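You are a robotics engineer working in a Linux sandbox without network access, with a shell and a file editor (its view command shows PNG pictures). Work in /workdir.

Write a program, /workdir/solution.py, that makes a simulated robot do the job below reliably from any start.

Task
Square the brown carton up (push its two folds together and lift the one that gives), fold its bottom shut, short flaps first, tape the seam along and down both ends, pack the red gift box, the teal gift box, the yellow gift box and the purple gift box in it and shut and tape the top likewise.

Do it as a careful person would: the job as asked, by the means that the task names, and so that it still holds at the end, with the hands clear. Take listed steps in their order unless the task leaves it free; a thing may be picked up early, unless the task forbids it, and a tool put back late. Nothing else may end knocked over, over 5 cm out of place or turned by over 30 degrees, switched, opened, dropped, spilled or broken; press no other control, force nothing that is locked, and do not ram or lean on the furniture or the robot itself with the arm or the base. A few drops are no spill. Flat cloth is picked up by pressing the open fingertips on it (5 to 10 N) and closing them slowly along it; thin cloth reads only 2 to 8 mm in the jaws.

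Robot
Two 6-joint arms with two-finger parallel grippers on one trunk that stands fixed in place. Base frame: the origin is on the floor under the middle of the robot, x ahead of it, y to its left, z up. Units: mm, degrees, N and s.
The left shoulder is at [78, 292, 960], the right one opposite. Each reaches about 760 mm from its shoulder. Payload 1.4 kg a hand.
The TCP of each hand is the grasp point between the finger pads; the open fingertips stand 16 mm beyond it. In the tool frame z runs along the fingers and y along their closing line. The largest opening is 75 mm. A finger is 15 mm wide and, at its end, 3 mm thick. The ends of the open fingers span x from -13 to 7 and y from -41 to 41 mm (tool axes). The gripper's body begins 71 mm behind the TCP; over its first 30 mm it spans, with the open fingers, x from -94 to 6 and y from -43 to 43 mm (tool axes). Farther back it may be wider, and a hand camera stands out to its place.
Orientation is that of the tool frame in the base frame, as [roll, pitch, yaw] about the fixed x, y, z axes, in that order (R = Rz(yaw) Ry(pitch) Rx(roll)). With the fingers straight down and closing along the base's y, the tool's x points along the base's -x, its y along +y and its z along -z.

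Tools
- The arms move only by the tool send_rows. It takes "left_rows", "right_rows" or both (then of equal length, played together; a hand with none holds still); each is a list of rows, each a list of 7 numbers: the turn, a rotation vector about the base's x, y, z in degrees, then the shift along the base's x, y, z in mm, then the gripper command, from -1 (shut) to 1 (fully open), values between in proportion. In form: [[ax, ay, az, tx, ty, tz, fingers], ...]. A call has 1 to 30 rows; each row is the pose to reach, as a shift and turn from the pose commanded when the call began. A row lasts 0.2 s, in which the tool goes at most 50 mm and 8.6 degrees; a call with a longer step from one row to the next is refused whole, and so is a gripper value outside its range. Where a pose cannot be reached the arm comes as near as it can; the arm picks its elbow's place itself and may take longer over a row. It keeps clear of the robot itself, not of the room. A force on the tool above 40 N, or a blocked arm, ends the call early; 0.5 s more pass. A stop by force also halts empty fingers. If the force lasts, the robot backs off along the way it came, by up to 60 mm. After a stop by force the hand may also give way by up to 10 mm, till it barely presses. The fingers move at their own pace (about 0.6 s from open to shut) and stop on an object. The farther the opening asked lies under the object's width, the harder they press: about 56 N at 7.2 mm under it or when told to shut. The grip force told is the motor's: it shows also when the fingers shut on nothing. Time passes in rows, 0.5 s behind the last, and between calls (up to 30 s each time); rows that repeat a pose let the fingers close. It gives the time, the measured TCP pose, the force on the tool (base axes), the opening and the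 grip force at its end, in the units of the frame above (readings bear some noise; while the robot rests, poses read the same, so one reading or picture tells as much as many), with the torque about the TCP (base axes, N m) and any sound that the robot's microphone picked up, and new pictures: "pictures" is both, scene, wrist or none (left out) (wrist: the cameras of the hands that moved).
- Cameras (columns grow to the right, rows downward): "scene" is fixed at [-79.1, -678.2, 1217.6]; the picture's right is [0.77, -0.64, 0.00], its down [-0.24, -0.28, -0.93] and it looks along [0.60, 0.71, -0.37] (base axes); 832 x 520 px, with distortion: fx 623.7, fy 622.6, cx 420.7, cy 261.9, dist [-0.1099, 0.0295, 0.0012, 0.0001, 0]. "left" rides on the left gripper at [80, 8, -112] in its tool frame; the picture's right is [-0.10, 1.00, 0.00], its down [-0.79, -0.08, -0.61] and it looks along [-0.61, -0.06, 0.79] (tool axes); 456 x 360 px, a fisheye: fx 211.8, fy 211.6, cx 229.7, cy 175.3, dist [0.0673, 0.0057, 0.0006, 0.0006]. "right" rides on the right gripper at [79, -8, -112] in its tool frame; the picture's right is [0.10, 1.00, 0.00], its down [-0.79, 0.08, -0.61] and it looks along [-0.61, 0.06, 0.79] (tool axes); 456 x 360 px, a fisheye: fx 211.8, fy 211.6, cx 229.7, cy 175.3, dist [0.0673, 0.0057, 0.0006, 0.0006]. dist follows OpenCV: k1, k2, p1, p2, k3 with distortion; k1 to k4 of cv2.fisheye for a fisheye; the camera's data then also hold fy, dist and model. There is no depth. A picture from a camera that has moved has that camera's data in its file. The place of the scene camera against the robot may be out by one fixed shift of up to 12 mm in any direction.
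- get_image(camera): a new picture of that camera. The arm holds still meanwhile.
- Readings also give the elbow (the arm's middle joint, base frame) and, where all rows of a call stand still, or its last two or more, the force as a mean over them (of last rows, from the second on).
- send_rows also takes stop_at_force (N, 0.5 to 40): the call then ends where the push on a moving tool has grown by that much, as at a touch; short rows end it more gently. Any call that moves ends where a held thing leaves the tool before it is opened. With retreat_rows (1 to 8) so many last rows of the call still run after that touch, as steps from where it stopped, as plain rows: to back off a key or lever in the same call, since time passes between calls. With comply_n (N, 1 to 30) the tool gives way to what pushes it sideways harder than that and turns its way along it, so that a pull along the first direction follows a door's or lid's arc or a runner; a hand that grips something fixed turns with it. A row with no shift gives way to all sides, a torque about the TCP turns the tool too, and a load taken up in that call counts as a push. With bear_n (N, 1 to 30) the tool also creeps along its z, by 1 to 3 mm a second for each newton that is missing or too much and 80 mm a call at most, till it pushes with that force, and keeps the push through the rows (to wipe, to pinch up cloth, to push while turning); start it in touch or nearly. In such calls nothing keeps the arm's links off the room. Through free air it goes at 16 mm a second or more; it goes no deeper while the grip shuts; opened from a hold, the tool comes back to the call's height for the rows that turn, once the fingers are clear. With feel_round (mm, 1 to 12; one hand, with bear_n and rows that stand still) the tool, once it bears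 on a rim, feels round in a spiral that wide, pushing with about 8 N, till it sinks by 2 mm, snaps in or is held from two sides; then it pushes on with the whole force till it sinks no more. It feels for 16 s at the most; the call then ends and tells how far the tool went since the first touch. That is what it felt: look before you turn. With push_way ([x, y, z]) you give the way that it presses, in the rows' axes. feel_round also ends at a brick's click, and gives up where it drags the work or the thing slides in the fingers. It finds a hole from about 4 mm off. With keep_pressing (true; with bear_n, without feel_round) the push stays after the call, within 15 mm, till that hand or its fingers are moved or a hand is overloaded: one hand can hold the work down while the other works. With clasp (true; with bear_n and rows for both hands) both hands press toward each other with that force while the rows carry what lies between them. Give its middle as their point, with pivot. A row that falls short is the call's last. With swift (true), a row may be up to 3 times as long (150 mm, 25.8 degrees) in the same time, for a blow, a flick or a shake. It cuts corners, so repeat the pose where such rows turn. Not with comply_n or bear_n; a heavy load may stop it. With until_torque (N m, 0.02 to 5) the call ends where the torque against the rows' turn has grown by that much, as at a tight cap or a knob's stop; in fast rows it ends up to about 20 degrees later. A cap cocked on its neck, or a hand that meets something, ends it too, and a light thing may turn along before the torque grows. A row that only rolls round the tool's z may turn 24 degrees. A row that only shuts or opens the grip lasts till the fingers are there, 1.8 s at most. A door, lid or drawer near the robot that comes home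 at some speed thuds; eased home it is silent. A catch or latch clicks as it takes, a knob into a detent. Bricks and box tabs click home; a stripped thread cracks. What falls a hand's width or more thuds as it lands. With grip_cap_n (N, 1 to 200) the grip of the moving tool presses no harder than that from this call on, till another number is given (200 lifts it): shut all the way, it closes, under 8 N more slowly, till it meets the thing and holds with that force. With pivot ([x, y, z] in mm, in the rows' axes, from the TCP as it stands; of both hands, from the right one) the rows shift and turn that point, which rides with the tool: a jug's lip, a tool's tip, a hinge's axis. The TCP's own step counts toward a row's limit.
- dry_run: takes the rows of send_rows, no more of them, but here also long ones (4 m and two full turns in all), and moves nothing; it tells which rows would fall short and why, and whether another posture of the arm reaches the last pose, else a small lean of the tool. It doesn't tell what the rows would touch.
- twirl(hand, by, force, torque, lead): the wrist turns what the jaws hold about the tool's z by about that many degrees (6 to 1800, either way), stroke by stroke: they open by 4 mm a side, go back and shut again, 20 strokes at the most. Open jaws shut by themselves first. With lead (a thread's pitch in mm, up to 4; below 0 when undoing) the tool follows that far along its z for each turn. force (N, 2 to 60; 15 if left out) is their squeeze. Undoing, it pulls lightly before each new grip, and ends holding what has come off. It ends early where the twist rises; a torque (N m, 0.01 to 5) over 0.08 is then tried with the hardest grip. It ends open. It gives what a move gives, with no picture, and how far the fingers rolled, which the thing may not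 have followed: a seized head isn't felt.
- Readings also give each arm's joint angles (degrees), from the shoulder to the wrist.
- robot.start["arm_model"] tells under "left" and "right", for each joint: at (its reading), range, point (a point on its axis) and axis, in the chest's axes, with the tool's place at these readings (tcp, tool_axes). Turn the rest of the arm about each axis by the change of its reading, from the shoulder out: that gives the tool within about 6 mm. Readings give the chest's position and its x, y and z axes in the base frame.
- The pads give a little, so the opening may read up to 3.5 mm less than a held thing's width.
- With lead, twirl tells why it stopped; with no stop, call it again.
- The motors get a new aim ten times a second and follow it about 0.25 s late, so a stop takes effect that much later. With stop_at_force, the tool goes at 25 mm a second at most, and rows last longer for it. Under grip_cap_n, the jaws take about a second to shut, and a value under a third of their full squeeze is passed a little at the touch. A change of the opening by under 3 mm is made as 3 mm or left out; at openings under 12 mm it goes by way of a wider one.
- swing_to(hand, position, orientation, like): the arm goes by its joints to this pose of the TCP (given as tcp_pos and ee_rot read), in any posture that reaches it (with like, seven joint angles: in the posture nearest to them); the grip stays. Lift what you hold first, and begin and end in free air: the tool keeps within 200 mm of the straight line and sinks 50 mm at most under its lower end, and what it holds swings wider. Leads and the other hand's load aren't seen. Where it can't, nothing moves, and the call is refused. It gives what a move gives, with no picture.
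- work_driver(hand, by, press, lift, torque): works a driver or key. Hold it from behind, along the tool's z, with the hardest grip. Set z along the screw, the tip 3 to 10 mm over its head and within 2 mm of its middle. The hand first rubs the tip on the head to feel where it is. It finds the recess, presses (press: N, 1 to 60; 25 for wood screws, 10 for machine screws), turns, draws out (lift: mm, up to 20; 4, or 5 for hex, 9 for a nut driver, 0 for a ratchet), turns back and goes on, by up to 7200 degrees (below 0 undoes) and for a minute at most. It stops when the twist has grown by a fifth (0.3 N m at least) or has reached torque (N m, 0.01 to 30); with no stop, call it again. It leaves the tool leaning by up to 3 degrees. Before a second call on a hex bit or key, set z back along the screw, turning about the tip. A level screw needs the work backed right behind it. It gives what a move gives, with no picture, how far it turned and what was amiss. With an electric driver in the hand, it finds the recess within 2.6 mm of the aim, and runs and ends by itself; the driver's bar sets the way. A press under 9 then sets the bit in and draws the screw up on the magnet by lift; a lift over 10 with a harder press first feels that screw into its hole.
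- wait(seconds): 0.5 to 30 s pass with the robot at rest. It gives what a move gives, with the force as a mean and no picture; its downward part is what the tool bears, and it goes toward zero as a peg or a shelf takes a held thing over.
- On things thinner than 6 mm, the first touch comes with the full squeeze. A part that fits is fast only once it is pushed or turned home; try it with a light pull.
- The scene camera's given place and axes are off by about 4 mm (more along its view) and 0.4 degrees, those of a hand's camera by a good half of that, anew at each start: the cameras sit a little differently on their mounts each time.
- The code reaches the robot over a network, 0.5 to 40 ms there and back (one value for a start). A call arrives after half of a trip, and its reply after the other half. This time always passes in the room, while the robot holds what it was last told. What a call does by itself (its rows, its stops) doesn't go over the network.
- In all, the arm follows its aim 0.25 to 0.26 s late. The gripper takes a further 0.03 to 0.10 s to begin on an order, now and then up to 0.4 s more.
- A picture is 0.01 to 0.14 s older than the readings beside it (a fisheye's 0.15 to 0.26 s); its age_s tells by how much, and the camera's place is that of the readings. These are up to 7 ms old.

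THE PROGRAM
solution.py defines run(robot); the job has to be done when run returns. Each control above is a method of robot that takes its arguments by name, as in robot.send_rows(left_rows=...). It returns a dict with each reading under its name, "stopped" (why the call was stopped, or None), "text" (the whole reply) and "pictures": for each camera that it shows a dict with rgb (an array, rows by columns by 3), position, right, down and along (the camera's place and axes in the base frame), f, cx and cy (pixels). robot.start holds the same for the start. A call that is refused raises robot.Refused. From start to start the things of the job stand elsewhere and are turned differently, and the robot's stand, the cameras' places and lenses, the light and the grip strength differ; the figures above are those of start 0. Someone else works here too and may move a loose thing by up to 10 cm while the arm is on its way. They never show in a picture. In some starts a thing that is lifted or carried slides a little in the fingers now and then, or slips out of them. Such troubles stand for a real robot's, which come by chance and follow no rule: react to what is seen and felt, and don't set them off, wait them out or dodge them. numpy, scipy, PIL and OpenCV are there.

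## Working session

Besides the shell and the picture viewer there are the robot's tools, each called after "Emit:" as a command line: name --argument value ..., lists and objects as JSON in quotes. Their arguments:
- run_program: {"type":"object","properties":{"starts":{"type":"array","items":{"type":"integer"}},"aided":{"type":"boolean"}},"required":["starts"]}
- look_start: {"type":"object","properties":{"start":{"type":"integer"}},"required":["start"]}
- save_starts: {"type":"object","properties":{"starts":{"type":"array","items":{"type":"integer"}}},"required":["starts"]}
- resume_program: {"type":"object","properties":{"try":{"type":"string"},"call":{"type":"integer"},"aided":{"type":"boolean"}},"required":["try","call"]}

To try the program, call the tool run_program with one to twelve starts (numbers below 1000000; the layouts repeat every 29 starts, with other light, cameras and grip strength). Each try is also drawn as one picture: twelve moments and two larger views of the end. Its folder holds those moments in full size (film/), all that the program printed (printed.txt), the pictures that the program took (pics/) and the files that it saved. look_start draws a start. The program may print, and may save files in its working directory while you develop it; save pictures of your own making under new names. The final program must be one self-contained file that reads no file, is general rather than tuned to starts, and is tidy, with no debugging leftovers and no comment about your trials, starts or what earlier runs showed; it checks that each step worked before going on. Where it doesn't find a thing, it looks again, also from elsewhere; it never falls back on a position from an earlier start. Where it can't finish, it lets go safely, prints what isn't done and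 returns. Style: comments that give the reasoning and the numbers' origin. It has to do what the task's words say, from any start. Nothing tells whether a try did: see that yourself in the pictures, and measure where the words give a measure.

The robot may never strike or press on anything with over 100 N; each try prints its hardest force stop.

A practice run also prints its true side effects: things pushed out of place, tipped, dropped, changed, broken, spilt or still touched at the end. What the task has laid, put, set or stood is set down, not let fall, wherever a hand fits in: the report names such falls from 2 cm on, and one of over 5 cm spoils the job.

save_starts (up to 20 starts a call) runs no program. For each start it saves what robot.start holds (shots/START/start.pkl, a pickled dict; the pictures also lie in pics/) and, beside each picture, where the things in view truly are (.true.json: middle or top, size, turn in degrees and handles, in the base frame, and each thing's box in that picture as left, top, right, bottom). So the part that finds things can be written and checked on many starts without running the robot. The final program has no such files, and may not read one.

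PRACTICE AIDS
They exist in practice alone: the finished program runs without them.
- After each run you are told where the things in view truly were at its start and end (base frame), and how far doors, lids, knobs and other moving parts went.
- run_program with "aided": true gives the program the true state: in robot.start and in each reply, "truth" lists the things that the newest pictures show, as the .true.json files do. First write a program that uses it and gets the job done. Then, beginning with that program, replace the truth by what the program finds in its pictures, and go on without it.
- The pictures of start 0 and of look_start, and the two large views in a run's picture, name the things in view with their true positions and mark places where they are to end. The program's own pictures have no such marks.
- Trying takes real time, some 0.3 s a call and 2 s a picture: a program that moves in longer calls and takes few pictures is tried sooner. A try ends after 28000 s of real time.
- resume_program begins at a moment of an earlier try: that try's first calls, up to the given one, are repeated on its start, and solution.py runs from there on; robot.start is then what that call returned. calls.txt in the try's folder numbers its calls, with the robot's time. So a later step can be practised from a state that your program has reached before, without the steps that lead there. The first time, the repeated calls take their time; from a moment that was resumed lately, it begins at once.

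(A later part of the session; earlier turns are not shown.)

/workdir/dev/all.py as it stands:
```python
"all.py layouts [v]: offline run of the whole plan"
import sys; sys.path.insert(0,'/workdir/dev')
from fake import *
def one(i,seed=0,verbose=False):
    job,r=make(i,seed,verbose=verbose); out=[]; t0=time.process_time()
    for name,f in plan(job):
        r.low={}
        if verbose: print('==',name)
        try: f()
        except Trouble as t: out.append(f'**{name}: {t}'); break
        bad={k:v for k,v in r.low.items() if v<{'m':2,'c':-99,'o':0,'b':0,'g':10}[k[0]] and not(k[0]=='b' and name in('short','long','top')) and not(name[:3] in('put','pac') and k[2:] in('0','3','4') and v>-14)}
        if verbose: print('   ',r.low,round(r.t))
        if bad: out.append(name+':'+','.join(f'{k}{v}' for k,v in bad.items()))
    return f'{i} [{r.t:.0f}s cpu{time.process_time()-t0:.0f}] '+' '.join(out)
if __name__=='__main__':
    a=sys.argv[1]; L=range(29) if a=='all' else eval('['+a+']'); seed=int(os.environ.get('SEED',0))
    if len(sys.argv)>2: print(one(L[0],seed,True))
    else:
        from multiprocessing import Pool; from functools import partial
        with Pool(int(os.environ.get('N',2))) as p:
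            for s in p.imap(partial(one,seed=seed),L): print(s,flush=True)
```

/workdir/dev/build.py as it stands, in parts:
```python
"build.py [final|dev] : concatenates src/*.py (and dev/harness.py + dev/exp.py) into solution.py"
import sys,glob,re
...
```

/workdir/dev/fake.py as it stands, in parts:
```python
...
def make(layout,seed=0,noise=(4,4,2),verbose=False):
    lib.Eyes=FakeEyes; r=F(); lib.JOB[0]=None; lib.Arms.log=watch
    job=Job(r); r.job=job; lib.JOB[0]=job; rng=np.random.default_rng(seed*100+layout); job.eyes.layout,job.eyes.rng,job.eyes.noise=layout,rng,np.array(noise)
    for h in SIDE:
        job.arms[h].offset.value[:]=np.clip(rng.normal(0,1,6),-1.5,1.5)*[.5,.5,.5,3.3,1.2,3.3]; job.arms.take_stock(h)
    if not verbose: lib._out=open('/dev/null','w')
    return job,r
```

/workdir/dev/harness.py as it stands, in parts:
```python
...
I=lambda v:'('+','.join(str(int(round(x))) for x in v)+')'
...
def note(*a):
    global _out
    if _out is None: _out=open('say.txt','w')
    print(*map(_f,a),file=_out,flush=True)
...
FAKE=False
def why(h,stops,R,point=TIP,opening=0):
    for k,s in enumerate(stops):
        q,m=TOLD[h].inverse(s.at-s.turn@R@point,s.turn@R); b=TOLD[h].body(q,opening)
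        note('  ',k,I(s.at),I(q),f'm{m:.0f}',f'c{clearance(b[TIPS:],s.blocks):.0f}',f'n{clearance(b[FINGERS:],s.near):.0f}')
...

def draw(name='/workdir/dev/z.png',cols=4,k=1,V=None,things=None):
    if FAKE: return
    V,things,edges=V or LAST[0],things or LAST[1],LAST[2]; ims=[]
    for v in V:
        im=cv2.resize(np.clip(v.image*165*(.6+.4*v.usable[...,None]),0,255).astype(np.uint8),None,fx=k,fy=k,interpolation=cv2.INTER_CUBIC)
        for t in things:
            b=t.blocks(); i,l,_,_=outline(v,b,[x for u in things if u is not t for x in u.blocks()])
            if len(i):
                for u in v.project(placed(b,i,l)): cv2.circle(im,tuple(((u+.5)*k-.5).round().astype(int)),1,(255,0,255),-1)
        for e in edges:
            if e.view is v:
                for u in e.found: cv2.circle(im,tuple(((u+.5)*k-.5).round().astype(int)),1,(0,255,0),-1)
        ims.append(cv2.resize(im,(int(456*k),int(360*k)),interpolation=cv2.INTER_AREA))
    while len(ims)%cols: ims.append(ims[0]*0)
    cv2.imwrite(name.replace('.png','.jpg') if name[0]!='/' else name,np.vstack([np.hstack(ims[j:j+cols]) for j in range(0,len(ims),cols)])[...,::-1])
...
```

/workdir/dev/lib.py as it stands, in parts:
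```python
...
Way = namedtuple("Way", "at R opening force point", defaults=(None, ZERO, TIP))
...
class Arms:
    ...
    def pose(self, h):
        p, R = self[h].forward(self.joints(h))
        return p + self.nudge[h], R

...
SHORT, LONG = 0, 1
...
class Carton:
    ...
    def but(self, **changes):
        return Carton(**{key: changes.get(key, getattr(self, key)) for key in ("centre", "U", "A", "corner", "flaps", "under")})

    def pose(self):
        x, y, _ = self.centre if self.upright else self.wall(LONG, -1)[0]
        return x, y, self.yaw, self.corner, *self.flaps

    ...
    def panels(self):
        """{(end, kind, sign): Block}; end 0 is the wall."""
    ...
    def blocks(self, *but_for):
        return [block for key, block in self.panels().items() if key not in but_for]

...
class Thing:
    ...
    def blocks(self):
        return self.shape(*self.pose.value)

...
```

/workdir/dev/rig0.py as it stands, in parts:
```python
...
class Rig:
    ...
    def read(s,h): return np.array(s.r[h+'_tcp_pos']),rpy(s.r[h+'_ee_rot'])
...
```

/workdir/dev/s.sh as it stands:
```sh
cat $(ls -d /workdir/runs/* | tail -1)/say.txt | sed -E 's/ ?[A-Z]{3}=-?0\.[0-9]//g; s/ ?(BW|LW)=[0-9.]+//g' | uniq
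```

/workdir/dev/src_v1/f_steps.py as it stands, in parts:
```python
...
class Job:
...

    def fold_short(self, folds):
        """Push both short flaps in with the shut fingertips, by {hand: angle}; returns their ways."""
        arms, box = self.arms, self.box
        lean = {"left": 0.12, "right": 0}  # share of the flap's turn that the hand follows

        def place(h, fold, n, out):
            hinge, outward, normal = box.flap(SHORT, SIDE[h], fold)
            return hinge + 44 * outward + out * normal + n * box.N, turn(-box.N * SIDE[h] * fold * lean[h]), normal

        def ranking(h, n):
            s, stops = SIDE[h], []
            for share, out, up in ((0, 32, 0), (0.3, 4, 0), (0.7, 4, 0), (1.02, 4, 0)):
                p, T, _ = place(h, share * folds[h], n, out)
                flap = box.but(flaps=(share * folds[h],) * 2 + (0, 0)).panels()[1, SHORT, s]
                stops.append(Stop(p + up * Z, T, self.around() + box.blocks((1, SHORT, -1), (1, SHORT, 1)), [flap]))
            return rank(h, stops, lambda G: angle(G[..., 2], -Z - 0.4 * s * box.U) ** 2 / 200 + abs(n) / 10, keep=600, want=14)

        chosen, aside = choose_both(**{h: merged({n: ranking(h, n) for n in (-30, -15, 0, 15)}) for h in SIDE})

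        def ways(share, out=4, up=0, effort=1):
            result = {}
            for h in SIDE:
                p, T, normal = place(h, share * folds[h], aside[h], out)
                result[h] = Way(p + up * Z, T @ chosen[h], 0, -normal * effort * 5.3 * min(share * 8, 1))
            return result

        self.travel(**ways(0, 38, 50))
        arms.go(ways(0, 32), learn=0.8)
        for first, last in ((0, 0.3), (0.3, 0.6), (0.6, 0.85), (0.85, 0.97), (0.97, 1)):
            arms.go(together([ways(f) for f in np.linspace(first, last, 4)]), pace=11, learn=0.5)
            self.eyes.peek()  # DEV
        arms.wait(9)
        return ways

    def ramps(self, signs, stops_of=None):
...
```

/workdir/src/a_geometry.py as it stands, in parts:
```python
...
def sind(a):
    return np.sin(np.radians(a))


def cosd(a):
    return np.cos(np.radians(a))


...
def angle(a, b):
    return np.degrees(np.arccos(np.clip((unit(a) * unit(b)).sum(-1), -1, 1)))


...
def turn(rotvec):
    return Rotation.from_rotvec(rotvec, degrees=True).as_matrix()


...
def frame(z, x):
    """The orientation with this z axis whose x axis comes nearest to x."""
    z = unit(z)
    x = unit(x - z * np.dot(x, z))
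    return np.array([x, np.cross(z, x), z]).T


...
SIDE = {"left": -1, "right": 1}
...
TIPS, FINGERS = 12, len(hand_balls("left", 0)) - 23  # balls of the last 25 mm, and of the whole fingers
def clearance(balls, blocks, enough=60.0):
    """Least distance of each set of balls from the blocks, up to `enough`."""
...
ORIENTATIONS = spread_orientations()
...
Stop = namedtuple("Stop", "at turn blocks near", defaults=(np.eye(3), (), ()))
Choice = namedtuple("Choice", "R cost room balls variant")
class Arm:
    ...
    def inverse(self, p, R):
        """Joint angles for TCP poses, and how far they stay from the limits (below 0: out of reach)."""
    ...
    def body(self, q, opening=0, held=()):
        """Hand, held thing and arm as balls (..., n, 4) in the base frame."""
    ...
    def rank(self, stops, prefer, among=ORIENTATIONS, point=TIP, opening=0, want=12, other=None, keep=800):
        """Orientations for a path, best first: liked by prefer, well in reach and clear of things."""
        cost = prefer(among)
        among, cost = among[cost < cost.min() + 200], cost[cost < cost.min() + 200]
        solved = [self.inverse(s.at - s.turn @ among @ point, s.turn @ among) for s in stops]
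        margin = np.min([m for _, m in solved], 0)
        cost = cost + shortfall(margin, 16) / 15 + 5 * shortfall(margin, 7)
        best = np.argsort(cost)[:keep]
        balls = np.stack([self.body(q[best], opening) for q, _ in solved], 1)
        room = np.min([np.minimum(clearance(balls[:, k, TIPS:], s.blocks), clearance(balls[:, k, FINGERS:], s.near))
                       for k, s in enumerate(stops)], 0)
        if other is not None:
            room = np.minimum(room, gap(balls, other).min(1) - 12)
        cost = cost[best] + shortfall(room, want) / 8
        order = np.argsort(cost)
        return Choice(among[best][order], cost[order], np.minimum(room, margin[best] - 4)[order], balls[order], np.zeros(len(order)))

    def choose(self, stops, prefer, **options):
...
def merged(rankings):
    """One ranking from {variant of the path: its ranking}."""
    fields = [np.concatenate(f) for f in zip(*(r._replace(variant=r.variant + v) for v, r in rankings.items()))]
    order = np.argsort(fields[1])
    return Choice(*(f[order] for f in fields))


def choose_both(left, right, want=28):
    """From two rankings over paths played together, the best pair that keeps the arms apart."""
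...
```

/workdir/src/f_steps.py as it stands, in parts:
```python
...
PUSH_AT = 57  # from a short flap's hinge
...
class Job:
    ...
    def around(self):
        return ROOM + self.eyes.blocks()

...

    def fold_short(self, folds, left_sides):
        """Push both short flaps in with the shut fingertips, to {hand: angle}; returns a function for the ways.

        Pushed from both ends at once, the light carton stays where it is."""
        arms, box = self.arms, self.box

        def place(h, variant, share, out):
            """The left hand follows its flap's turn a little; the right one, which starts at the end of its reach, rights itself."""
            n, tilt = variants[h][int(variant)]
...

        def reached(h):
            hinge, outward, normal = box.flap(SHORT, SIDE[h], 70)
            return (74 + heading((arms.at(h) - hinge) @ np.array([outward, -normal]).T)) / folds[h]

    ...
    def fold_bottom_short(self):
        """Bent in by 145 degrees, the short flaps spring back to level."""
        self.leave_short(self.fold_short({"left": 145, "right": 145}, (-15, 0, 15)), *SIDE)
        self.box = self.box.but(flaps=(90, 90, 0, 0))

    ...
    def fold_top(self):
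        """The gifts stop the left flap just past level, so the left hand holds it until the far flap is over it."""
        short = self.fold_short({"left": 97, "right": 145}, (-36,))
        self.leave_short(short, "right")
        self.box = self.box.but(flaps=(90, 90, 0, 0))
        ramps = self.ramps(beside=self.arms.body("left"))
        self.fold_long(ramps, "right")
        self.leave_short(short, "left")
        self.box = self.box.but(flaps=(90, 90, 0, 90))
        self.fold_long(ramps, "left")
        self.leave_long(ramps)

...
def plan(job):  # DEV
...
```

Emit:
resume_program --try "067_start34" --call 122 --aided true

```text
start 34: the program ran to its end; ended at 251 s after 23 calls; force stops 0; side effects: carton back bottom is still touched; carton left bottom is still touched; carton right bottom is still touched; picture: runs/068_start34/film.png
truly, at the start (base frame, mm): red gift box middle [473.0, 218.0, 786.0], turned -156.0 degrees; brown carton inside top [422.0, -105.0, 818.0], turned -94.0 degrees; teal gift box middle [380.0, 183.0, 786.0], turned -163.0 degrees; yellow gift box middle [509.0, 125.0, 786.0], turned -161.0 degrees; purple gift box middle [415.0, 89.0, 786.0], turned -154.0 degrees; brown carton left bottom flap middle [384.0, -67.0, 748.0], turned to 0.0 degrees (shut 90.0, open 0.0); brown carton front bottom flap middle [378.0, -101.0, 742.0], turned to 0.0 degrees (shut 90.0, open 0.0); gift board middle [444.0, 154.0, 744.0], turned -159.0 degrees; brown carton left wall middle [469.0, -73.0, 748.0], turned to 2.0 degrees (shut 90.0, open 0.0); brown carton back bottom flap middle [367.0, -251.0, 751.0], turned to 0.0 degrees (shut 90.0, open 0.0); brown carton right bottom flap middle [369.0, -286.0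, 744.0], turned to -0.0 degrees (shut 90.0, open 0.0); brown carton back wall middle [456.0, -257.0, 751.0], turned to 178.0 degrees (shut 90.0, open 0.0); brown carton left top flap middle [554.0, -79.0, 748.0], turned to 0.0 degrees (shut 90.0, open 0.0); brown carton right wall middle [453.0, -293.0, 744.0], turned to 2.0 degrees (shut 90.0, open 0.0); brown carton front top flap middle [555.0, -114.0, 742.0], turned to 0.0 degrees (shut 90.0, open 0.0); brown carton back top flap middle [544.0, -264.0, 751.0], turned to 0.0 degrees (shut 90.0, open 0.0)
truly, at the end (base frame, mm): brown carton middle [363.0, -118.0, 866.0], turned -31.0 degrees; brown carton inside top [403.0, -53.0, 911.0], turned -31.0 degrees; teal gift box middle [380.0, 183.0, 786.0], turned -163.0 degrees; yellow gift box middle [509.0, 125.0, 786.0], turned -161.0 degrees; purple gift box middle [415.0, 89.0, 786.0], turned -154.0 degrees; brown carton right bottom flap middle [533.0, -178.0, 950.0], turned to 15.7 degrees (shut 90.0, open 0.0); brown carton front bottom flap middle [358.0, -126.0, 954.0], turned to -14.7 degrees (shut 90.0, open 0.0); brown carton left bottom flap middle [343.0, -80.0, 950.0], turned to 16.2 degrees (shut 90.0, open 0.0); brown carton right wall middle [532.0, -189.0, 866.0], turned to 21.7 degrees (shut 90.0, open 0.0); brown carton back bottom flap middle [518.0, -132.0, 954.0], turned to -14.3 degrees (shut 90.0, open 0.0); brown carton back wall middle [513.0, -140.0, 866.0], turned to 158.3 degrees (shut 90.0, open 0.0); brown carton left wall middle [344.0, -70.0, 866.0], turned to 21.7 degrees (shut 90.0, open 0.0); brown carton right top flap middle [531.0, -188.0, 782.0], turned to 0.4 degrees (shut 90.0, open 0.0); brown carton back top flap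 middle [513.0, -141.0, 778.0], turned to 0.8 degrees (shut 90.0, open 0.0); brown carton front top flap middle [362.0, -120.0, 778.0], turned to -2.4 degrees (shut 90.0, open 0.0); brown carton left top flap middle [344.0, -70.0, 781.0], turned to 0.0 degrees (shut 90.0, open 0.0)
truly, parts that move: brown carton left bottom flap turns from 90 (shut) to 0 (open) degrees: 0 at the start, -0.2 to 16.2 on the way, 16.2 at the end; brown carton front bottom flap turns from 90 (shut) to 0 (open) degrees: 0 at the start, -14.7 to 0.2 on the way, -14.7 at the end; brown carton left wall turns from 90 (shut) to 0 (open) degrees: 2 at the start, 2 to 135 on the way, 21.7 at the end; brown carton back bottom flap turns from 90 (shut) to 0 (open) degrees: 0 at the start, -16.2 to 12.2 on the way, -14.3 at the end; brown carton right bottom flap turns from 90 (shut) to 0 (open) degrees: -0 at the start, -2.9 to 15.7 on the way, 15.7 at the end; brown carton back wall turns from 90 (shut) to 0 (open) degrees: 178 at the start, 45 to 178 on the way, 158.3 at the end; brown carton left top flap turns from 90 (shut) to 0 (open) degrees: 0 at the start, 0 to 0 on the way, 0 at the end; brown carton right wall turns from 90 (shut) to 0 (open) degrees: 2 at the start, 2 to 135 on the way, 21.7 at the end
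```

```bash
cd /workdir; sh dev/s.sh | grep -v "^search\|locate\|^check" | cut -c1-200; cat dev/all.txt
```

```text
== short
both [19.99 0 108 27.8] 8.3 5.5 1.0 2.0 [[-0.49 0.62 -0.61] [0.41 -0.45 -0.79]] [[-0.84 -0.53 -0.09] [0 0.15 -0.99]]
travel {'right': (479, 21), 'left': (308, 23)}
123 236s l(-151,-1,56) e(-3,0,-1) F(0,0,0) o0 r(148,-21,62) e(1,2,5) F(0,0,-1) o0  
sight [-0.1 -0.   0.  -0.   1.6  2. ] [-0.  -0.1 -0.   0.3 -0.1  2.2] [ 0.   0.   0.1 -0.1 -0.2 -0.1 -0.3 -0.4] 89 144
126 237s l(-138,0,57) e(-2,1,0) F(0,0,0) o0 r(138,-25,53) e(2,-2,-4) F(0,0,1) o0  
127 240s l(-81,4,56) e(9,3,3) F(2,0,-2) o0 r(79,-29,54) e(-11,-4,1) F(-3,0,-2) o0  
short 0.2 [32.83 35.17] [3.89 3.65]
      (430,-146,866)y-37 BBF=-3 FBF=-4 LBF=8 RBF=6 RW=43 t90
129 242s l(-62,2,46) e(3,1,13) F(3,0,-7) o0 r(66,-26,34) e(1,-1,1) F(-2,0,-4) o0  
short 0.4 [51.36 57.55] [4.65 3.79]
      (435,-143,866)y-34 BBF=-8 FBF=-5 LBF=7 RBF=10 RW=31 t90
131 244s l(-60,2,36) e(-3,1,20) F(4,0,-11) o0 r(60,-28,17) e(3,-3,0) F(-1,1,-4) o0  
short 0.5 [58.68 76.39] [6.15 3.9]
      (436,-136,866)y-34 BBF=-11 FBF=-8 LBF=9 RBF=12 RW=26 t90
133 245s l(-59,2,31) e(-4,1,22) F(3,0,-13) o0 r(60,-26,11) e(4,-1,2) F(-1,1,-5) o0  
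short 0.6 [63.55 81.7] [7.65 4.21]
      (436,-134,866)y-34 BBF=-12 FBF=-10 LBF=12 RBF=14 RW=25 t90
135 246s l(-57,1,27) e(-2,0,23) F(3,0,-15) o0 r(58,-24,9) e(4,1,5) F(-1,1,-6) o0  
short 0.6 [67.94 84.42] [9.15 4.73]
      (436,-132,866)y-34 BBF=-13 FBF=-12 LBF=13 RBF=14 RW=23 t90
137 248s l(-56,1,23) e(-1,0,23) F(2,0,-16) o0 r(58,-24,6) e(4,1,6) F(-1,1,-7) o0  
short 0.6 [71.57 87.34] [10.65 5.4]
      (436,-132,866)y-33 BBF=-14 FBF=-13 LBF=15 RBF=15 RW=23 t90
139 249s l(-55,0,20) e(0,-1,23) F(1,1,-18) o0 r(59,-24,3) e(4,1,7) F(-1,1,-8) o0  
short 0.7 [74.82 90.28] [12.15 6.14]
      (438,-130,866)y-33 BBF=-14 FBF=-14 FTF=-2 LBF=16 RBF=16 RW=22 t90
141 251s l(-56,0,18) e(-1,-1,25) F(1,1,-20) o0 r(59,-22,2) e(4,3,9) F(-1,1,-9) o0  
short 0.7 [76.52 92.15] [13.65 7.02]
      (438,-130,866)y-32 BBF=-14 FBF=-15 FTF=-2 LBF=16 RBF=16 RW=22 t90
TROUBLE a short flap is stuck
      (438,-130,866)y-32 BBF=-14 FBF=-15 FTF=-2 LBF=16 RBF=16 RW=22 t90
0 [806s cpu41] open:mr-4 square:mr1
1 [818s cpu40] off:ml1 pack0:ml1 pack1:ml1 pack2:ml1 pack3:ml1 off2:ml1
2 [55s cpu2] **open: a place is out of the right hand's reach
3 [820s cpu41] off2:or1-1
4 [74s cpu4] stand:mr1 **square: the two hands find no room to work together
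5 [810s cpu41] open:mr-1
6 [792s cpu40] 
7 [54s cpu2] **open: a place is out of the right hand's reach
8 [834s cpu41] 
9 [159s cpu10] open:mr-4 square:mr0 **long: the two hands find no room to work together
10 [80s cpu4] open:mr1 **square: the two hands find no room to work together
11 [76s cpu4] survey:mr1 open:mr1 stand:mr1 **square: the two hands find no room to work together
12 [92s cpu4] open:ol1-2 **square: the two hands find no room to work together
13 [88s cpu4] **square: the two hands find no room to work together
```

```bash
cd /workdir && grep -A1 "^LOOK" runs/067_start*/say.txt | cut -c1-170 | grep -v "^--"; cat dev/all.txt | tail -n +15
```

```text
runs/067_start34/say.txt:LOOK 88 [474.8 -94.5 -89.2   2.1   0.    0.    0.    0. ] lying
runs/067_start34/say.txt-   err [-1.1 -0.5  0.2] 0.3 corner 2.0
runs/067_start34/say.txt:LOOK 85 [474.4 -91.3 -82.7   2.1   0.    0.    0.    0. ] lying
runs/067_start34/say.txt-   err [-0.5 -0.6  0.2] 0.3 corner 2.0
runs/067_start34/say.txt:LOOK 83 [480.4 -89.4 -83.8  62.6   0.5   1.8  -0.9  -0. ] lying
runs/067_start34/say.txt-   err [ 1.1 -0.8  0.1] 0.0 corner 62.4
runs/067_start34/say.txt:LOOK 86 [ 444.7 -151.7  -52.9   63.5    0.2   -1.     0.9    1.3] up
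runs/067_start34/say.txt-   err [-0.3 -2.2  1.1] 0.3 corner 63.1
runs/067_start34/say.txt:LOOK 87 [ 460.2 -137.8  -52.5   91.     0.7   -1.1    0.3    0.5] up
runs/067_start34/say.txt-   err [ 0.7 -1.3  1.1] -0.2 corner 90.9
runs/067_start34/say.txt:LOOK 84 [ 458.4 -158.   -55.5   83.9   90.    89.9    0.1    1.1] up
runs/067_start34/say.txt-   err [-0.1 -1.   1.1] -0.8 corner 83.3 LBF=15 RBF=26
runs/067_start49/say.txt:LOOK 96 [ 442.9 -134.   -83.9    2.1    0.     0.     0.     0. ] lying
runs/067_start49/say.txt-check red [-0.2 -0.7  0.1  0. ] 100 21
runs/067_start49/say.txt:LOOK 87 [ 447.2 -132.7  -85.5   69.4   -0.8    3.6   -0.6    0.2] lying
runs/067_start49/say.txt-   err [-2.3 -2.5  0.2] -0.4 corner 69.1
runs/067_start49/say.txt:LOOK 89 [ 449.4 -158.1  -53.2   65.9    0.3   -0.4   -0.7    1.6] up
runs/067_start49/say.txt-   err [-1.6 -2.6  1.1] -0.0 corner 66.4
runs/067_start49/say.txt:LOOK 84 [ 457.2 -149.   -52.2   92.     0.    -0.2   -1.     1.5] up
runs/067_start49/say.txt-   err [-1.3 -2.5  1.1] -0.6 corner 91.9
14 [425s cpu25] square:ml1 long:gap9 off:ml1 pack0:ml1 **pack1: no place to hand the purple gift box over
15 [92s cpu4] **square: the two hands find no room to work together
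16 [88s cpu4] **square: the two hands find no room to work together
17 [92s cpu4] **square: the two hands find no room to work together
18 [95s cpu4] stand:mr1 **square: the two hands find no room to work together
```

```bash
cd /workdir && pkill -f dev/all.py; python3 - <<'E'
p='src/a_geometry.py'; s=open(p).read()
s=s.replace('''        order = np.argsort(cost)
        return Choice(''','''        order = np.argsort(cost)
        if WHY[0]: why(self, stops, among[best][order][0], point, opening, cost[order[0]])  # DEV
        return Choice(''')
open(p,'w').write(s)
p='dev/harness.py'; s=open(p).read()
old=s[s.index("def why("):s.index("def draw(")]
s=s.replace(old,'''def why(arm,stops,R,point,opening,cost):
    note('why',arm.hand,float(cost),R.T[[0,2]].round(2).tolist())
    for k,s in enumerate(stops):
        q,m=arm.inverse(s.at-s.turn@R@point,s.turn@R); b=arm.body(q,opening); c=[clearance(b[TIPS:],[x]) for x in s.blocks]+[60]
        note('  ',k,I(s.at),I(q),f'm{m:.0f}',f'c{min(c):.0f}@{np.argmin(c)}',f'n{clearance(b[FINGERS:],s.near):.0f}')
WHY=[False]

''')
open(p,'w').write(s)
p='src/f_steps.py'; s=open(p).read()
old=s[s.index("    def fold_short"):s.index("        def reached(h):")]
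new='''    def fold_short(self, folds):
        """Push both short flaps in with the fingertips, to {hand: angle}; returns a function for the ways.

        Pushed from both ends at once, the light carton stays where it is. Without a bottom it would
        fold flat between two points, so the left hand is open and holds its wall's direction."""
        arms, box = self.arms, self.box
        opening = {"left": 0 if box.sealed else 66, "right": 0}
        among = {"left": ORIENTATIONS if box.sealed else np.array([frame(box.U * cosd(p) - Z * sind(p), -Z) for p in range(20, 80, 2)]), "right": ORIENTATIONS}
        # (n, the hand's first tilt); on the top, the left finger keeps out of the far flap's way
        variants = {"left": [(-36 * box.sealed, 0)], "right": [(n, tilt) for n in (-12, 0) for tilt in (0, 14, 28)]}

        def place(h, variant, share, out):
            """The left hand follows its flap's turn a little; the right one, which starts at the end of its reach, rights itself."""
            n, tilt = variants[h][int(variant)]
            hinge, outward, normal = box.flap(SHORT, SIDE[h], share * folds[h])
            T = turn(box.N * share * folds[h] * 0.12 if h == "left" else box.U * tilt * (1 - share))
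            return hinge + PUSH_AT * outward + out * normal + n * box.N, T, normal

        def ranking(h, variant):
            s, stops = SIDE[h], []
            for share, out in ((0, 36), (0.3, 4), (0.55, 30), (0.7, 4), (1.02, 4)):
                flap = box.but(flaps=(share * folds[h],) * 2 + (0, 0)).panels()[1, SHORT, s]
                stops.append(Stop(*place(h, variant, share, out)[:2], self.around() + box.blocks((1, SHORT, -1), (1, SHORT, 1)), [flap]))
            slant = -Z - s * box.U * (0.4 if folds[h] > 110 else 1.2)
            return arms[h].rank(stops, lambda G: angle(G[..., 2], slant) ** 2 / 200 + np.abs(variants[h][variant]).sum() / 8,
                                among[h], opening=opening[h], keep=500, want=14)

        chosen, variant = choose_both(**{h: merged({k: ranking(h, k) for k in range(len(variants[h]))}) for h in SIDE})

        def ways(share, out=4, effort=dict.fromkeys(SIDE, 0)):
            places = {h: place(h, variant[h], share, out) for h in SIDE}
            return {h: Way(p, T @ chosen[h], opening[h], -normal * effort[h] * min(share * 8, 1)) for h, (p, T, normal) in places.items()}

'''
s=s.replace(old,new).replace(', (-15, 0, 15)), *SIDE)','), *SIDE)').replace(', (-36,))',')')
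open(p,'w').write(s)
E
cat > dev/w.py <<'E'
"w.py layout step [seed]: why output of one step"
from fake import *
job,r=make(int(sys.argv[1]),int(sys.argv[3]) if len(sys.argv)>3 else 0); lib.WHY[0]=False
for n,f in plan(job):
    if n==sys.argv[2]: lib._out=sys.stdout; lib.WHY[0]=not os.environ.get('Q'); print(np.array(job.box.pose()),{h:job.arms[h].offset.value for h in SIDE})
    r.low={}
    try: f()
    except Trouble as t:
        import traceback; print('TROUBLE',n,t,[f'{x.name}:{x.lineno}' for x in traceback.extract_tb(t.__traceback__)][1:]); break
    if n==sys.argv[2]: print(r.low); break
E
python3 dev/build.py; cd dev; for i in 4 10 12; do python3 w.py $i square | cut -c1-200; done
```

```text
[ 541.4 -172.1  -49.8   61.6    0.     0.     0.     0. ] {'left': array([-0.3, -0.1,  0.8,  2.2, -1.8, -0. ]), 'right': array([-0.3,  0.1, -0.8,  0.8,  0.3,  4.9])}
spot [ 525. -155.  744.] 11.8
why left 41.0 [[-0.32 0.38 -0.87] [0.56 -0.66 -0.5]]
   0 (571,-102,975) (36,46,61,14,78,-6) m22 c7@17 n26
   1 (571,-102,1025) (36,47,48,26,78,-6) m11 c47@17 n60
   2 (550,-62,975) (33,36,78,8,73,-9) m39 c1@17 n26
   3 (550,-62,1025) (33,35,68,19,73,-9) m28 c44@17 n60
   4 (500,-34,975) (34,24,97,1,74,-9) m65 c-7@17 n26
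   5 (500,-34,1025) (34,22,88,12,74,-9) m53 c34@17 n60
why right 24.6 [[-0.49 0.59 -0.64] [0.41 -0.49 -0.77]]
   0 (512,-242,975) (16,28,75,58,125,59) m31 c23@17 n-2
   1 (512,-242,1025) (16,30,61,71,125,59) m18 c57@20 n48
   2 (515,-267,975) (12,28,76,57,125,58) m31 c25@17 n-2
   3 (515,-267,1025) (12,30,62,70,125,58) m19 c55@20 n48
   4 (565,-295,975) (8,39,59,60,124,53) m20 c5@20 n-2
   5 (565,-295,1025) (8,43,40,75,124,53) m7 c39@20 n48
both [65.65 0 0 46.3] -7.1 -1.7 0.0 0.0 [[-0.32 0.38 -0.87] [0.56 -0.66 -0.5]] [[-0.49 0.59 -0.64] [0.41 -0.49 -0.77]]
TROUBLE square the two hands find no room to work together ['<lambda>:1938', 'pull_square:1499', 'choose_both:309']
[ 477.8 -148.2  -55.7   57.2    0.     0.     0.     0. ] {'left': array([-0.6, -0.4, -0.4,  0.9, -0.3,  0.4]), 'right': array([ 0.4,  0.4,  0.2, -1.5, -0.9, -2.7])}
spot [ 475. -140.  744.] 12.8
why left 25.9 [[-0.36 0.53 -0.77] [0.43 -0.63 -0.64]]
   0 (515,-87,975) (38,41,62,28,76,-11) m23 c16@17 n28
   1 (515,-87,1025) (37,44,47,41,76,-11) m11 c49@17 n60
   2 (500,-47,975) (35,32,78,22,77,-10) m40 c8@17 n28
   3 (500,-47,1025) (35,32,67,33,77,-10) m27 c46@17 n60
   4 (450,-19,975) (36,19,97,16,78,-10) m65 c-3@17 n28
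   5 (450,-19,1025) (36,18,87,27,77,-10) m51 c35@17 n60
why right 13.7 [[-0.46 0.68 -0.57] [0.32 -0.47 -0.82]]
   0 (441,-209,975) (21,23,81,68,124,74) m18 c29@20 n10
   1 (441,-209,1025) (21,24,68,80,124,74) m6 c56@20 n60
   2 (465,-252,975) (14,22,83,61,121,62) m26 c24@20 n10
   3 (465,-252,1025) (14,23,69,72,121,62) m14 c54@20 n60
   4 (515,-280,975) (9,32,69,62,120,56) m25 c4@20 n10
   5 (515,-280,1025) (9,35,53,75,120,56) m12 c40@20 n60
both [45.76 1 0 25.5] -5.1 2.3 0.0 0.0 [[-0.32 0.47 -0.82] [0.46 -0.68 -0.57]] [[-0.46 0.68 -0.57] [0.32 -0.47 -0.82]]
TROUBLE square the two hands find no room to work together ['<lambda>:1938', 'pull_square:1499', 'choose_both:309']
[ 457.2 -217.   -50.7   53.9    0.     0.     0.     0. ] {'left': array([-0. ,  0.5,  0.4,  2.4,  1.8, -4. ]), 'right': array([-0.3, -0.7, -0.1,  3.3, -0. ,  1.6])}
spot [ 450. -210.  744.] 14.8
why left 32.0 [[-0.36 0.44 -0.82] [0.52 -0.63 -0.57]]
   0 (489,-158,975) (47,43,64,20,86,-2) m24 c13@17 n27
   1 (489,-158,1025) (47,44,50,32,86,-2) m13 c49@17 n60
   2 (475,-117,975) (44,33,80,13,83,-4) m41 c4@17 n27
   3 (475,-117,1025) (44,32,69,25,83,-4) m29 c45@17 n60
   4 (425,-89,975) (46,21,98,8,85,-3) m66 c-5@17 n27
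   5 (425,-89,1025) (46,19,88,19,85,-3) m53 c34@17 n60
why right 5.3 [[-0.52 0.63 -0.57] [0.36 -0.44 -0.82]]
   0 (425,-276,975) (12,7,102,55,120,58) m36 c29@20 n10
   1 (425,-276,1025) (12,7,90,66,120,58) m25 c57@20 n60
   2 (440,-322,975) (4,8,101,51,118,51) m40 c24@20 n10
   3 (440,-322,1025) (4,8,89,63,118,51) m29 c54@20 n60
   4 (490,-350,975) (-1,18,89,51,117,46) m41 c4@20 n10
   5 (490,-350,1025) (-1,19,76,62,117,46) m29 c40@20 n60
both [37.22 0 0 39.01] -5.1 4.4 0.0 0.0 [[-0.36 0.44 -0.82] [0.52 -0.63 -0.57]] [[-0.52 0.63 -0.57] [0.36 -0.44 -0.82]]
TROUBLE square the two hands find no room to work together ['<lambda>:1938', 'pull_square:1499', 'choose_both:309']
```

Emit:
resume_program --try "067_start34" --call 122 --aided true

```text
start 34: the program ran to its end; ended at 288 s after 39 calls; force stops 0; side effects: carton back bottom is still touched; carton front bottom is still touched; picture: runs/069_start34/film.png
truly, at the start (base frame, mm): red gift box middle [473.0, 218.0, 786.0], turned -156.0 degrees; brown carton inside top [422.0, -105.0, 818.0], turned -94.0 degrees; teal gift box middle [380.0, 183.0, 786.0], turned -163.0 degrees; yellow gift box middle [509.0, 125.0, 786.0], turned -161.0 degrees; purple gift box middle [415.0, 89.0, 786.0], turned -154.0 degrees; brown carton left bottom flap middle [384.0, -67.0, 748.0], turned to 0.0 degrees (shut 90.0, open 0.0); brown carton front bottom flap middle [378.0, -101.0, 742.0], turned to 0.0 degrees (shut 90.0, open 0.0); gift board middle [444.0, 154.0, 744.0], turned -159.0 degrees; brown carton left wall middle [469.0, -73.0, 748.0], turned to 2.0 degrees (shut 90.0, open 0.0); brown carton back bottom flap middle [367.0, -251.0, 751.0], turned to 0.0 degrees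 (shut 90.0, open 0.0); brown carton right bottom flap middle [369.0, -286.0, 744.0], turned to -0.0 degrees (shut 90.0, open 0.0); brown carton back wall middle [456.0, -257.0, 751.0], turned to 178.0 degrees (shut 90.0, open 0.0); brown carton left top flap middle [554.0, -79.0, 748.0], turned to 0.0 degrees (shut 90.0, open 0.0); brown carton right wall middle [453.0, -293.0, 744.0], turned to 2.0 degrees (shut 90.0, open 0.0); brown carton front top flap middle [555.0, -114.0, 742.0], turned to 0.0 degrees (shut 90.0, open 0.0); brown carton back top flap middle [544.0, -264.0, 751.0], turned to 0.0 degrees (shut 90.0, open 0.0)
truly, at the end (base frame, mm): brown carton middle [399.0, -186.0, 866.0], turned -52.0 degrees; red gift box middle [473.0, 218.0, 786.0], turned -156.0 degrees; teal gift box middle [380.0, 183.0, 786.0], turned -163.0 degrees; yellow gift box middle [509.0, 125.0, 786.0], turned -161.0 degrees; purple gift box middle [415.0, 89.0, 786.0], turned -154.0 degrees; brown carton front bottom flap middle [426.0, -165.0, 934.0], turned to 62.9 degrees (shut 90.0, open 0.0); brown carton back bottom flap middle [491.0, -115.0, 921.0], turned to 83.7 degrees (shut 90.0, open 0.0); brown carton right bottom flap middle [505.0, -197.0, 914.0], turned to 89.3 degrees (shut 90.0, open 0.0); brown carton left bottom flap middle [415.0, -81.0, 909.0], turned to 95.8 degrees (shut 90.0, open 0.0); brown carton back wall middle [521.0, -92.0, 866.0], turned to 90.3 degrees (shut 90.0, open 0.0); brown carton left wall middle [392.0, -51.0, 866.0], turned to 89.7 degrees (shut 90.0, open 0.0); brown carton right wall middle [529.0, -227.0, 866.0], turned to 89.7 degrees (shut 90.0, open 0.0); brown carton front top flap middle [399.0, -186.0, 778.0], turned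 to -1.0 degrees (shut 90.0, open 0.0); brown carton right top flap middle [529.0, -227.0, 781.0], turned to 0.4 degrees (shut 90.0, open 0.0); brown carton left top flap middle [392.0, -51.0, 781.0], turned to 0.0 degrees (shut 90.0, open 0.0); gift board middle [444.0, 154.0, 744.0], turned -159.0 degrees
truly, parts that move: brown carton left bottom flap turns from 90 (shut) to 0 (open) degrees: 0 at the start, -0.2 to 158.1 on the way, 95.8 at the end; brown carton front bottom flap turns from 90 (shut) to 0 (open) degrees: 0 at the start, 0 to 62.9 on the way, 62.9 at the end; brown carton left wall turns from 90 (shut) to 0 (open) degrees: 2 at the start, 2 to 90.9 on the way, 89.7 at the end; brown carton back bottom flap turns from 90 (shut) to 0 (open) degrees: 0 at the start, -0.5 to 83.7 on the way, 83.7 at the end; brown carton right bottom flap turns from 90 (shut) to 0 (open) degrees: -0 at the start, -1.2 to 144.7 on the way, 89.3 at the end; brown carton back wall turns from 90 (shut) to 0 (open) degrees: 178 at the start, 89.1 to 178 on the way, 90.3 at the end; brown carton left top flap turns from 90 (shut) to 0 (open) degrees: 0 at the start, 0 to 0 on the way, 0 at the end; brown carton right wall turns from 90 (shut) to 0 (open) degrees: 2 at the start, 2 to 90.9 on the way, 89.7 at the end
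```

```bash
cd /workdir; sh dev/s.sh | grep -v "^search\|locate\|^check" | cut -c1-200
```

```text
== short
both [24.79 0 122 26.03] 7.0 3.9 0.0 2.0 [[-0.49 0.64 -0.59] [0.36 -0.47 -0.81]] [[-0.8 -0.57 -0.19] [0.06 0.24 -0.97]]
travel {'right': (472, 22), 'left': (298, 22)}
123 235s l(-150,0,56) e(-2,0,-1) F(0,0,0) o66 r(147,-10,61) e(0,2,4) F(0,0,-1) o0  
sight [-0.1 -0.   0.  -0.   1.8  3.1] [ 0.  -0.1 -0.   0.2 -0.6  3. ] [ 0.   0.   0.1  0.4 -0.1 -0.1 -0.1 -0.2] 93 129
126 236s l(-138,2,57) e(-3,2,0) F(0,0,-1) o66 r(138,-14,53) e(2,-3,-4) F(0,0,1) o0  
127 239s l(-90,1,51) e(0,1,-2) F(4,0,-2) o66 r(98,-11,54) e(8,1,1) F(-5,0,-1) o0  
short 0.2 [27.44 18.12] [4.43 5.36]
      (461,-140,866)y-52 LBF=30 RBF=24 RW=89 t90
129 240s l(-77,0,40) e(-2,-1,-4) F(3,0,-3) o66 r(80,-14,45) e(5,-1,1) F(-5,0,-3) o0  
short 0.3 [45.29 39.41] [4.32 5.84]
      (458,-140,866)y-52 LBF=48 RBF=44 RW=89 t90
131 242s l(-66,-1,27) e(-5,-2,0) F(3,0,-4) o66 r(67,-13,27) e(5,0,-1) F(-4,0,-3) o0  
short 0.5 [63.31 63.5] [4.54 6.04]
      (458,-140,866)y-52 LBF=65 RBF=68 RW=89 t90
133 244s l(-60,-2,5) e(-5,-3,1) F(2,0,-5) o66 r(61,-13,6) e(6,0,2) F(-2,0,-4) o0  
short 0.6 [87.94 86.84] [4.69 6.3]
      (458,-140,866)y-52 LBF=94 RBF=91 RW=89 t90
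135 246s l(-55,0,-24) e(3,-1,-5) F(-1,0,-3) o66 r(65,-13,-16) e(7,0,2) F(0,0,-4) o0  
short 0.8 [116.62 113.05] [4.32 6.29]
      (458,-140,866)y-52 LBF=124 RBF=117 RW=89 t90
137 248s l(-76,-1,-48) e(-4,-2,-8) F(-2,0,-1) o66 r(75,-12,-38) e(3,1,3) F(2,0,-3) o0  
short 1.0 [147.04 139.58] [3.53 6.24]
      (458,-140,866)y-52 LBF=156 RBF=142 RW=89 t90
139 249s l(-80,0,-48) e(-4,-1,-3) F(-2,0,-1) o66 r(77,-11,-40) e(2,1,4) F(2,1,-4) o0  
short 1 [150.01 143.47] [3.03 6.4]
      (458,-140,866)y-52 LBF=158 RBF=144 RW=89 t90
141 258s  
142 262s l(-75,-1,52) e(0,-2,-5) F(0,0,1) o66 r(74,-13,53) e(-1,0,-4) F(0,0,1) o0  
travel {'left': (558, 16), 'right': (469, 37)}
143 266s l(-420,56,78) e(-1,-1,2) F(0,0,-2) o75 r(-150,-149,78) e(0,0,2) F(0,0,-1) o75  
LOOK 84 [ 458.6 -141.3  -52.6   89.9   90.1   90.1    1.2    1.4] up
   err [ 0.1 -1.8  1.1] -0.3 corner 89.4 LBF=96 RBF=87
147 268s  
=== KEPT short at call 147
== long
both [8.11 29 24 21.24] 13.6 9.4 0.0 0.0 [[-0.82 -0.56 -0.12] [0.49 -0.57 -0.67]] [[-0.4 -0.58 -0.71] [0.35 0.62 -0.7]]
travel {'right': (473, 35), 'left': (544, 8)}
148 277s l(-10,-110,110) e(-1,2,1) F(1,0,0) o0 r(10,107,109) e(2,-3,1) F(0,1,0) o0  
sight [ 0.   0.  -0.  -1.6 -1.   0.5] [-0.  -0.   0.   0.3 -2.3  1.5] [ 0.   0.   0.1 -0.5  0.   0.  -0.1 -0.4] 90 130
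151 279s l(-8,-112,91) e(0,-1,1) F(0,0,0) o0 r(11,109,84) e(3,-2,-5) F(0,0,1) o0  
152 280s l(-8,-103,79) e(0,0,2) F(1,0,-1) o0 r(8,103,77) e(0,1,2) F(0,0,0) o0  
153 283s l(-9,-87,65) e(-1,9,0) F(2,2,-7) o0 r(6,88,66) e(-2,-7,2) F(0,-1,-6) o0  
154 284s l(-10,-71,61) e(-2,5,-2) F(1,2,-7) o0 r(5,74,64) e(-3,-2,2) F(0,-3,-6) o0  
      (458,-140,866)y-52 BBF=15 FBF=21 LBF=96 RBF=87 RW=90 t90
156 286s l(-10,-56,53) e(-2,3,-2) F(1,2,-6) o0 r(6,57,57) e(-3,0,3) F(0,-2,-6) o0  
      (460,-140,866)y-52 BBF=30 FBF=34 LBF=96 RBF=87 RW=90 t90
158 288s l(-10,-34,30) e(-2,4,-9) F(0,3,-7) o0 r(1,16,16) e(-7,-22,-23) F(0,-2,-5) o0  
TROUBLE something is in the right hand's way
      (460,-139,866)y-52 BBF=84 FBF=63 LBF=96 RBF=89 RW=90 t90
```

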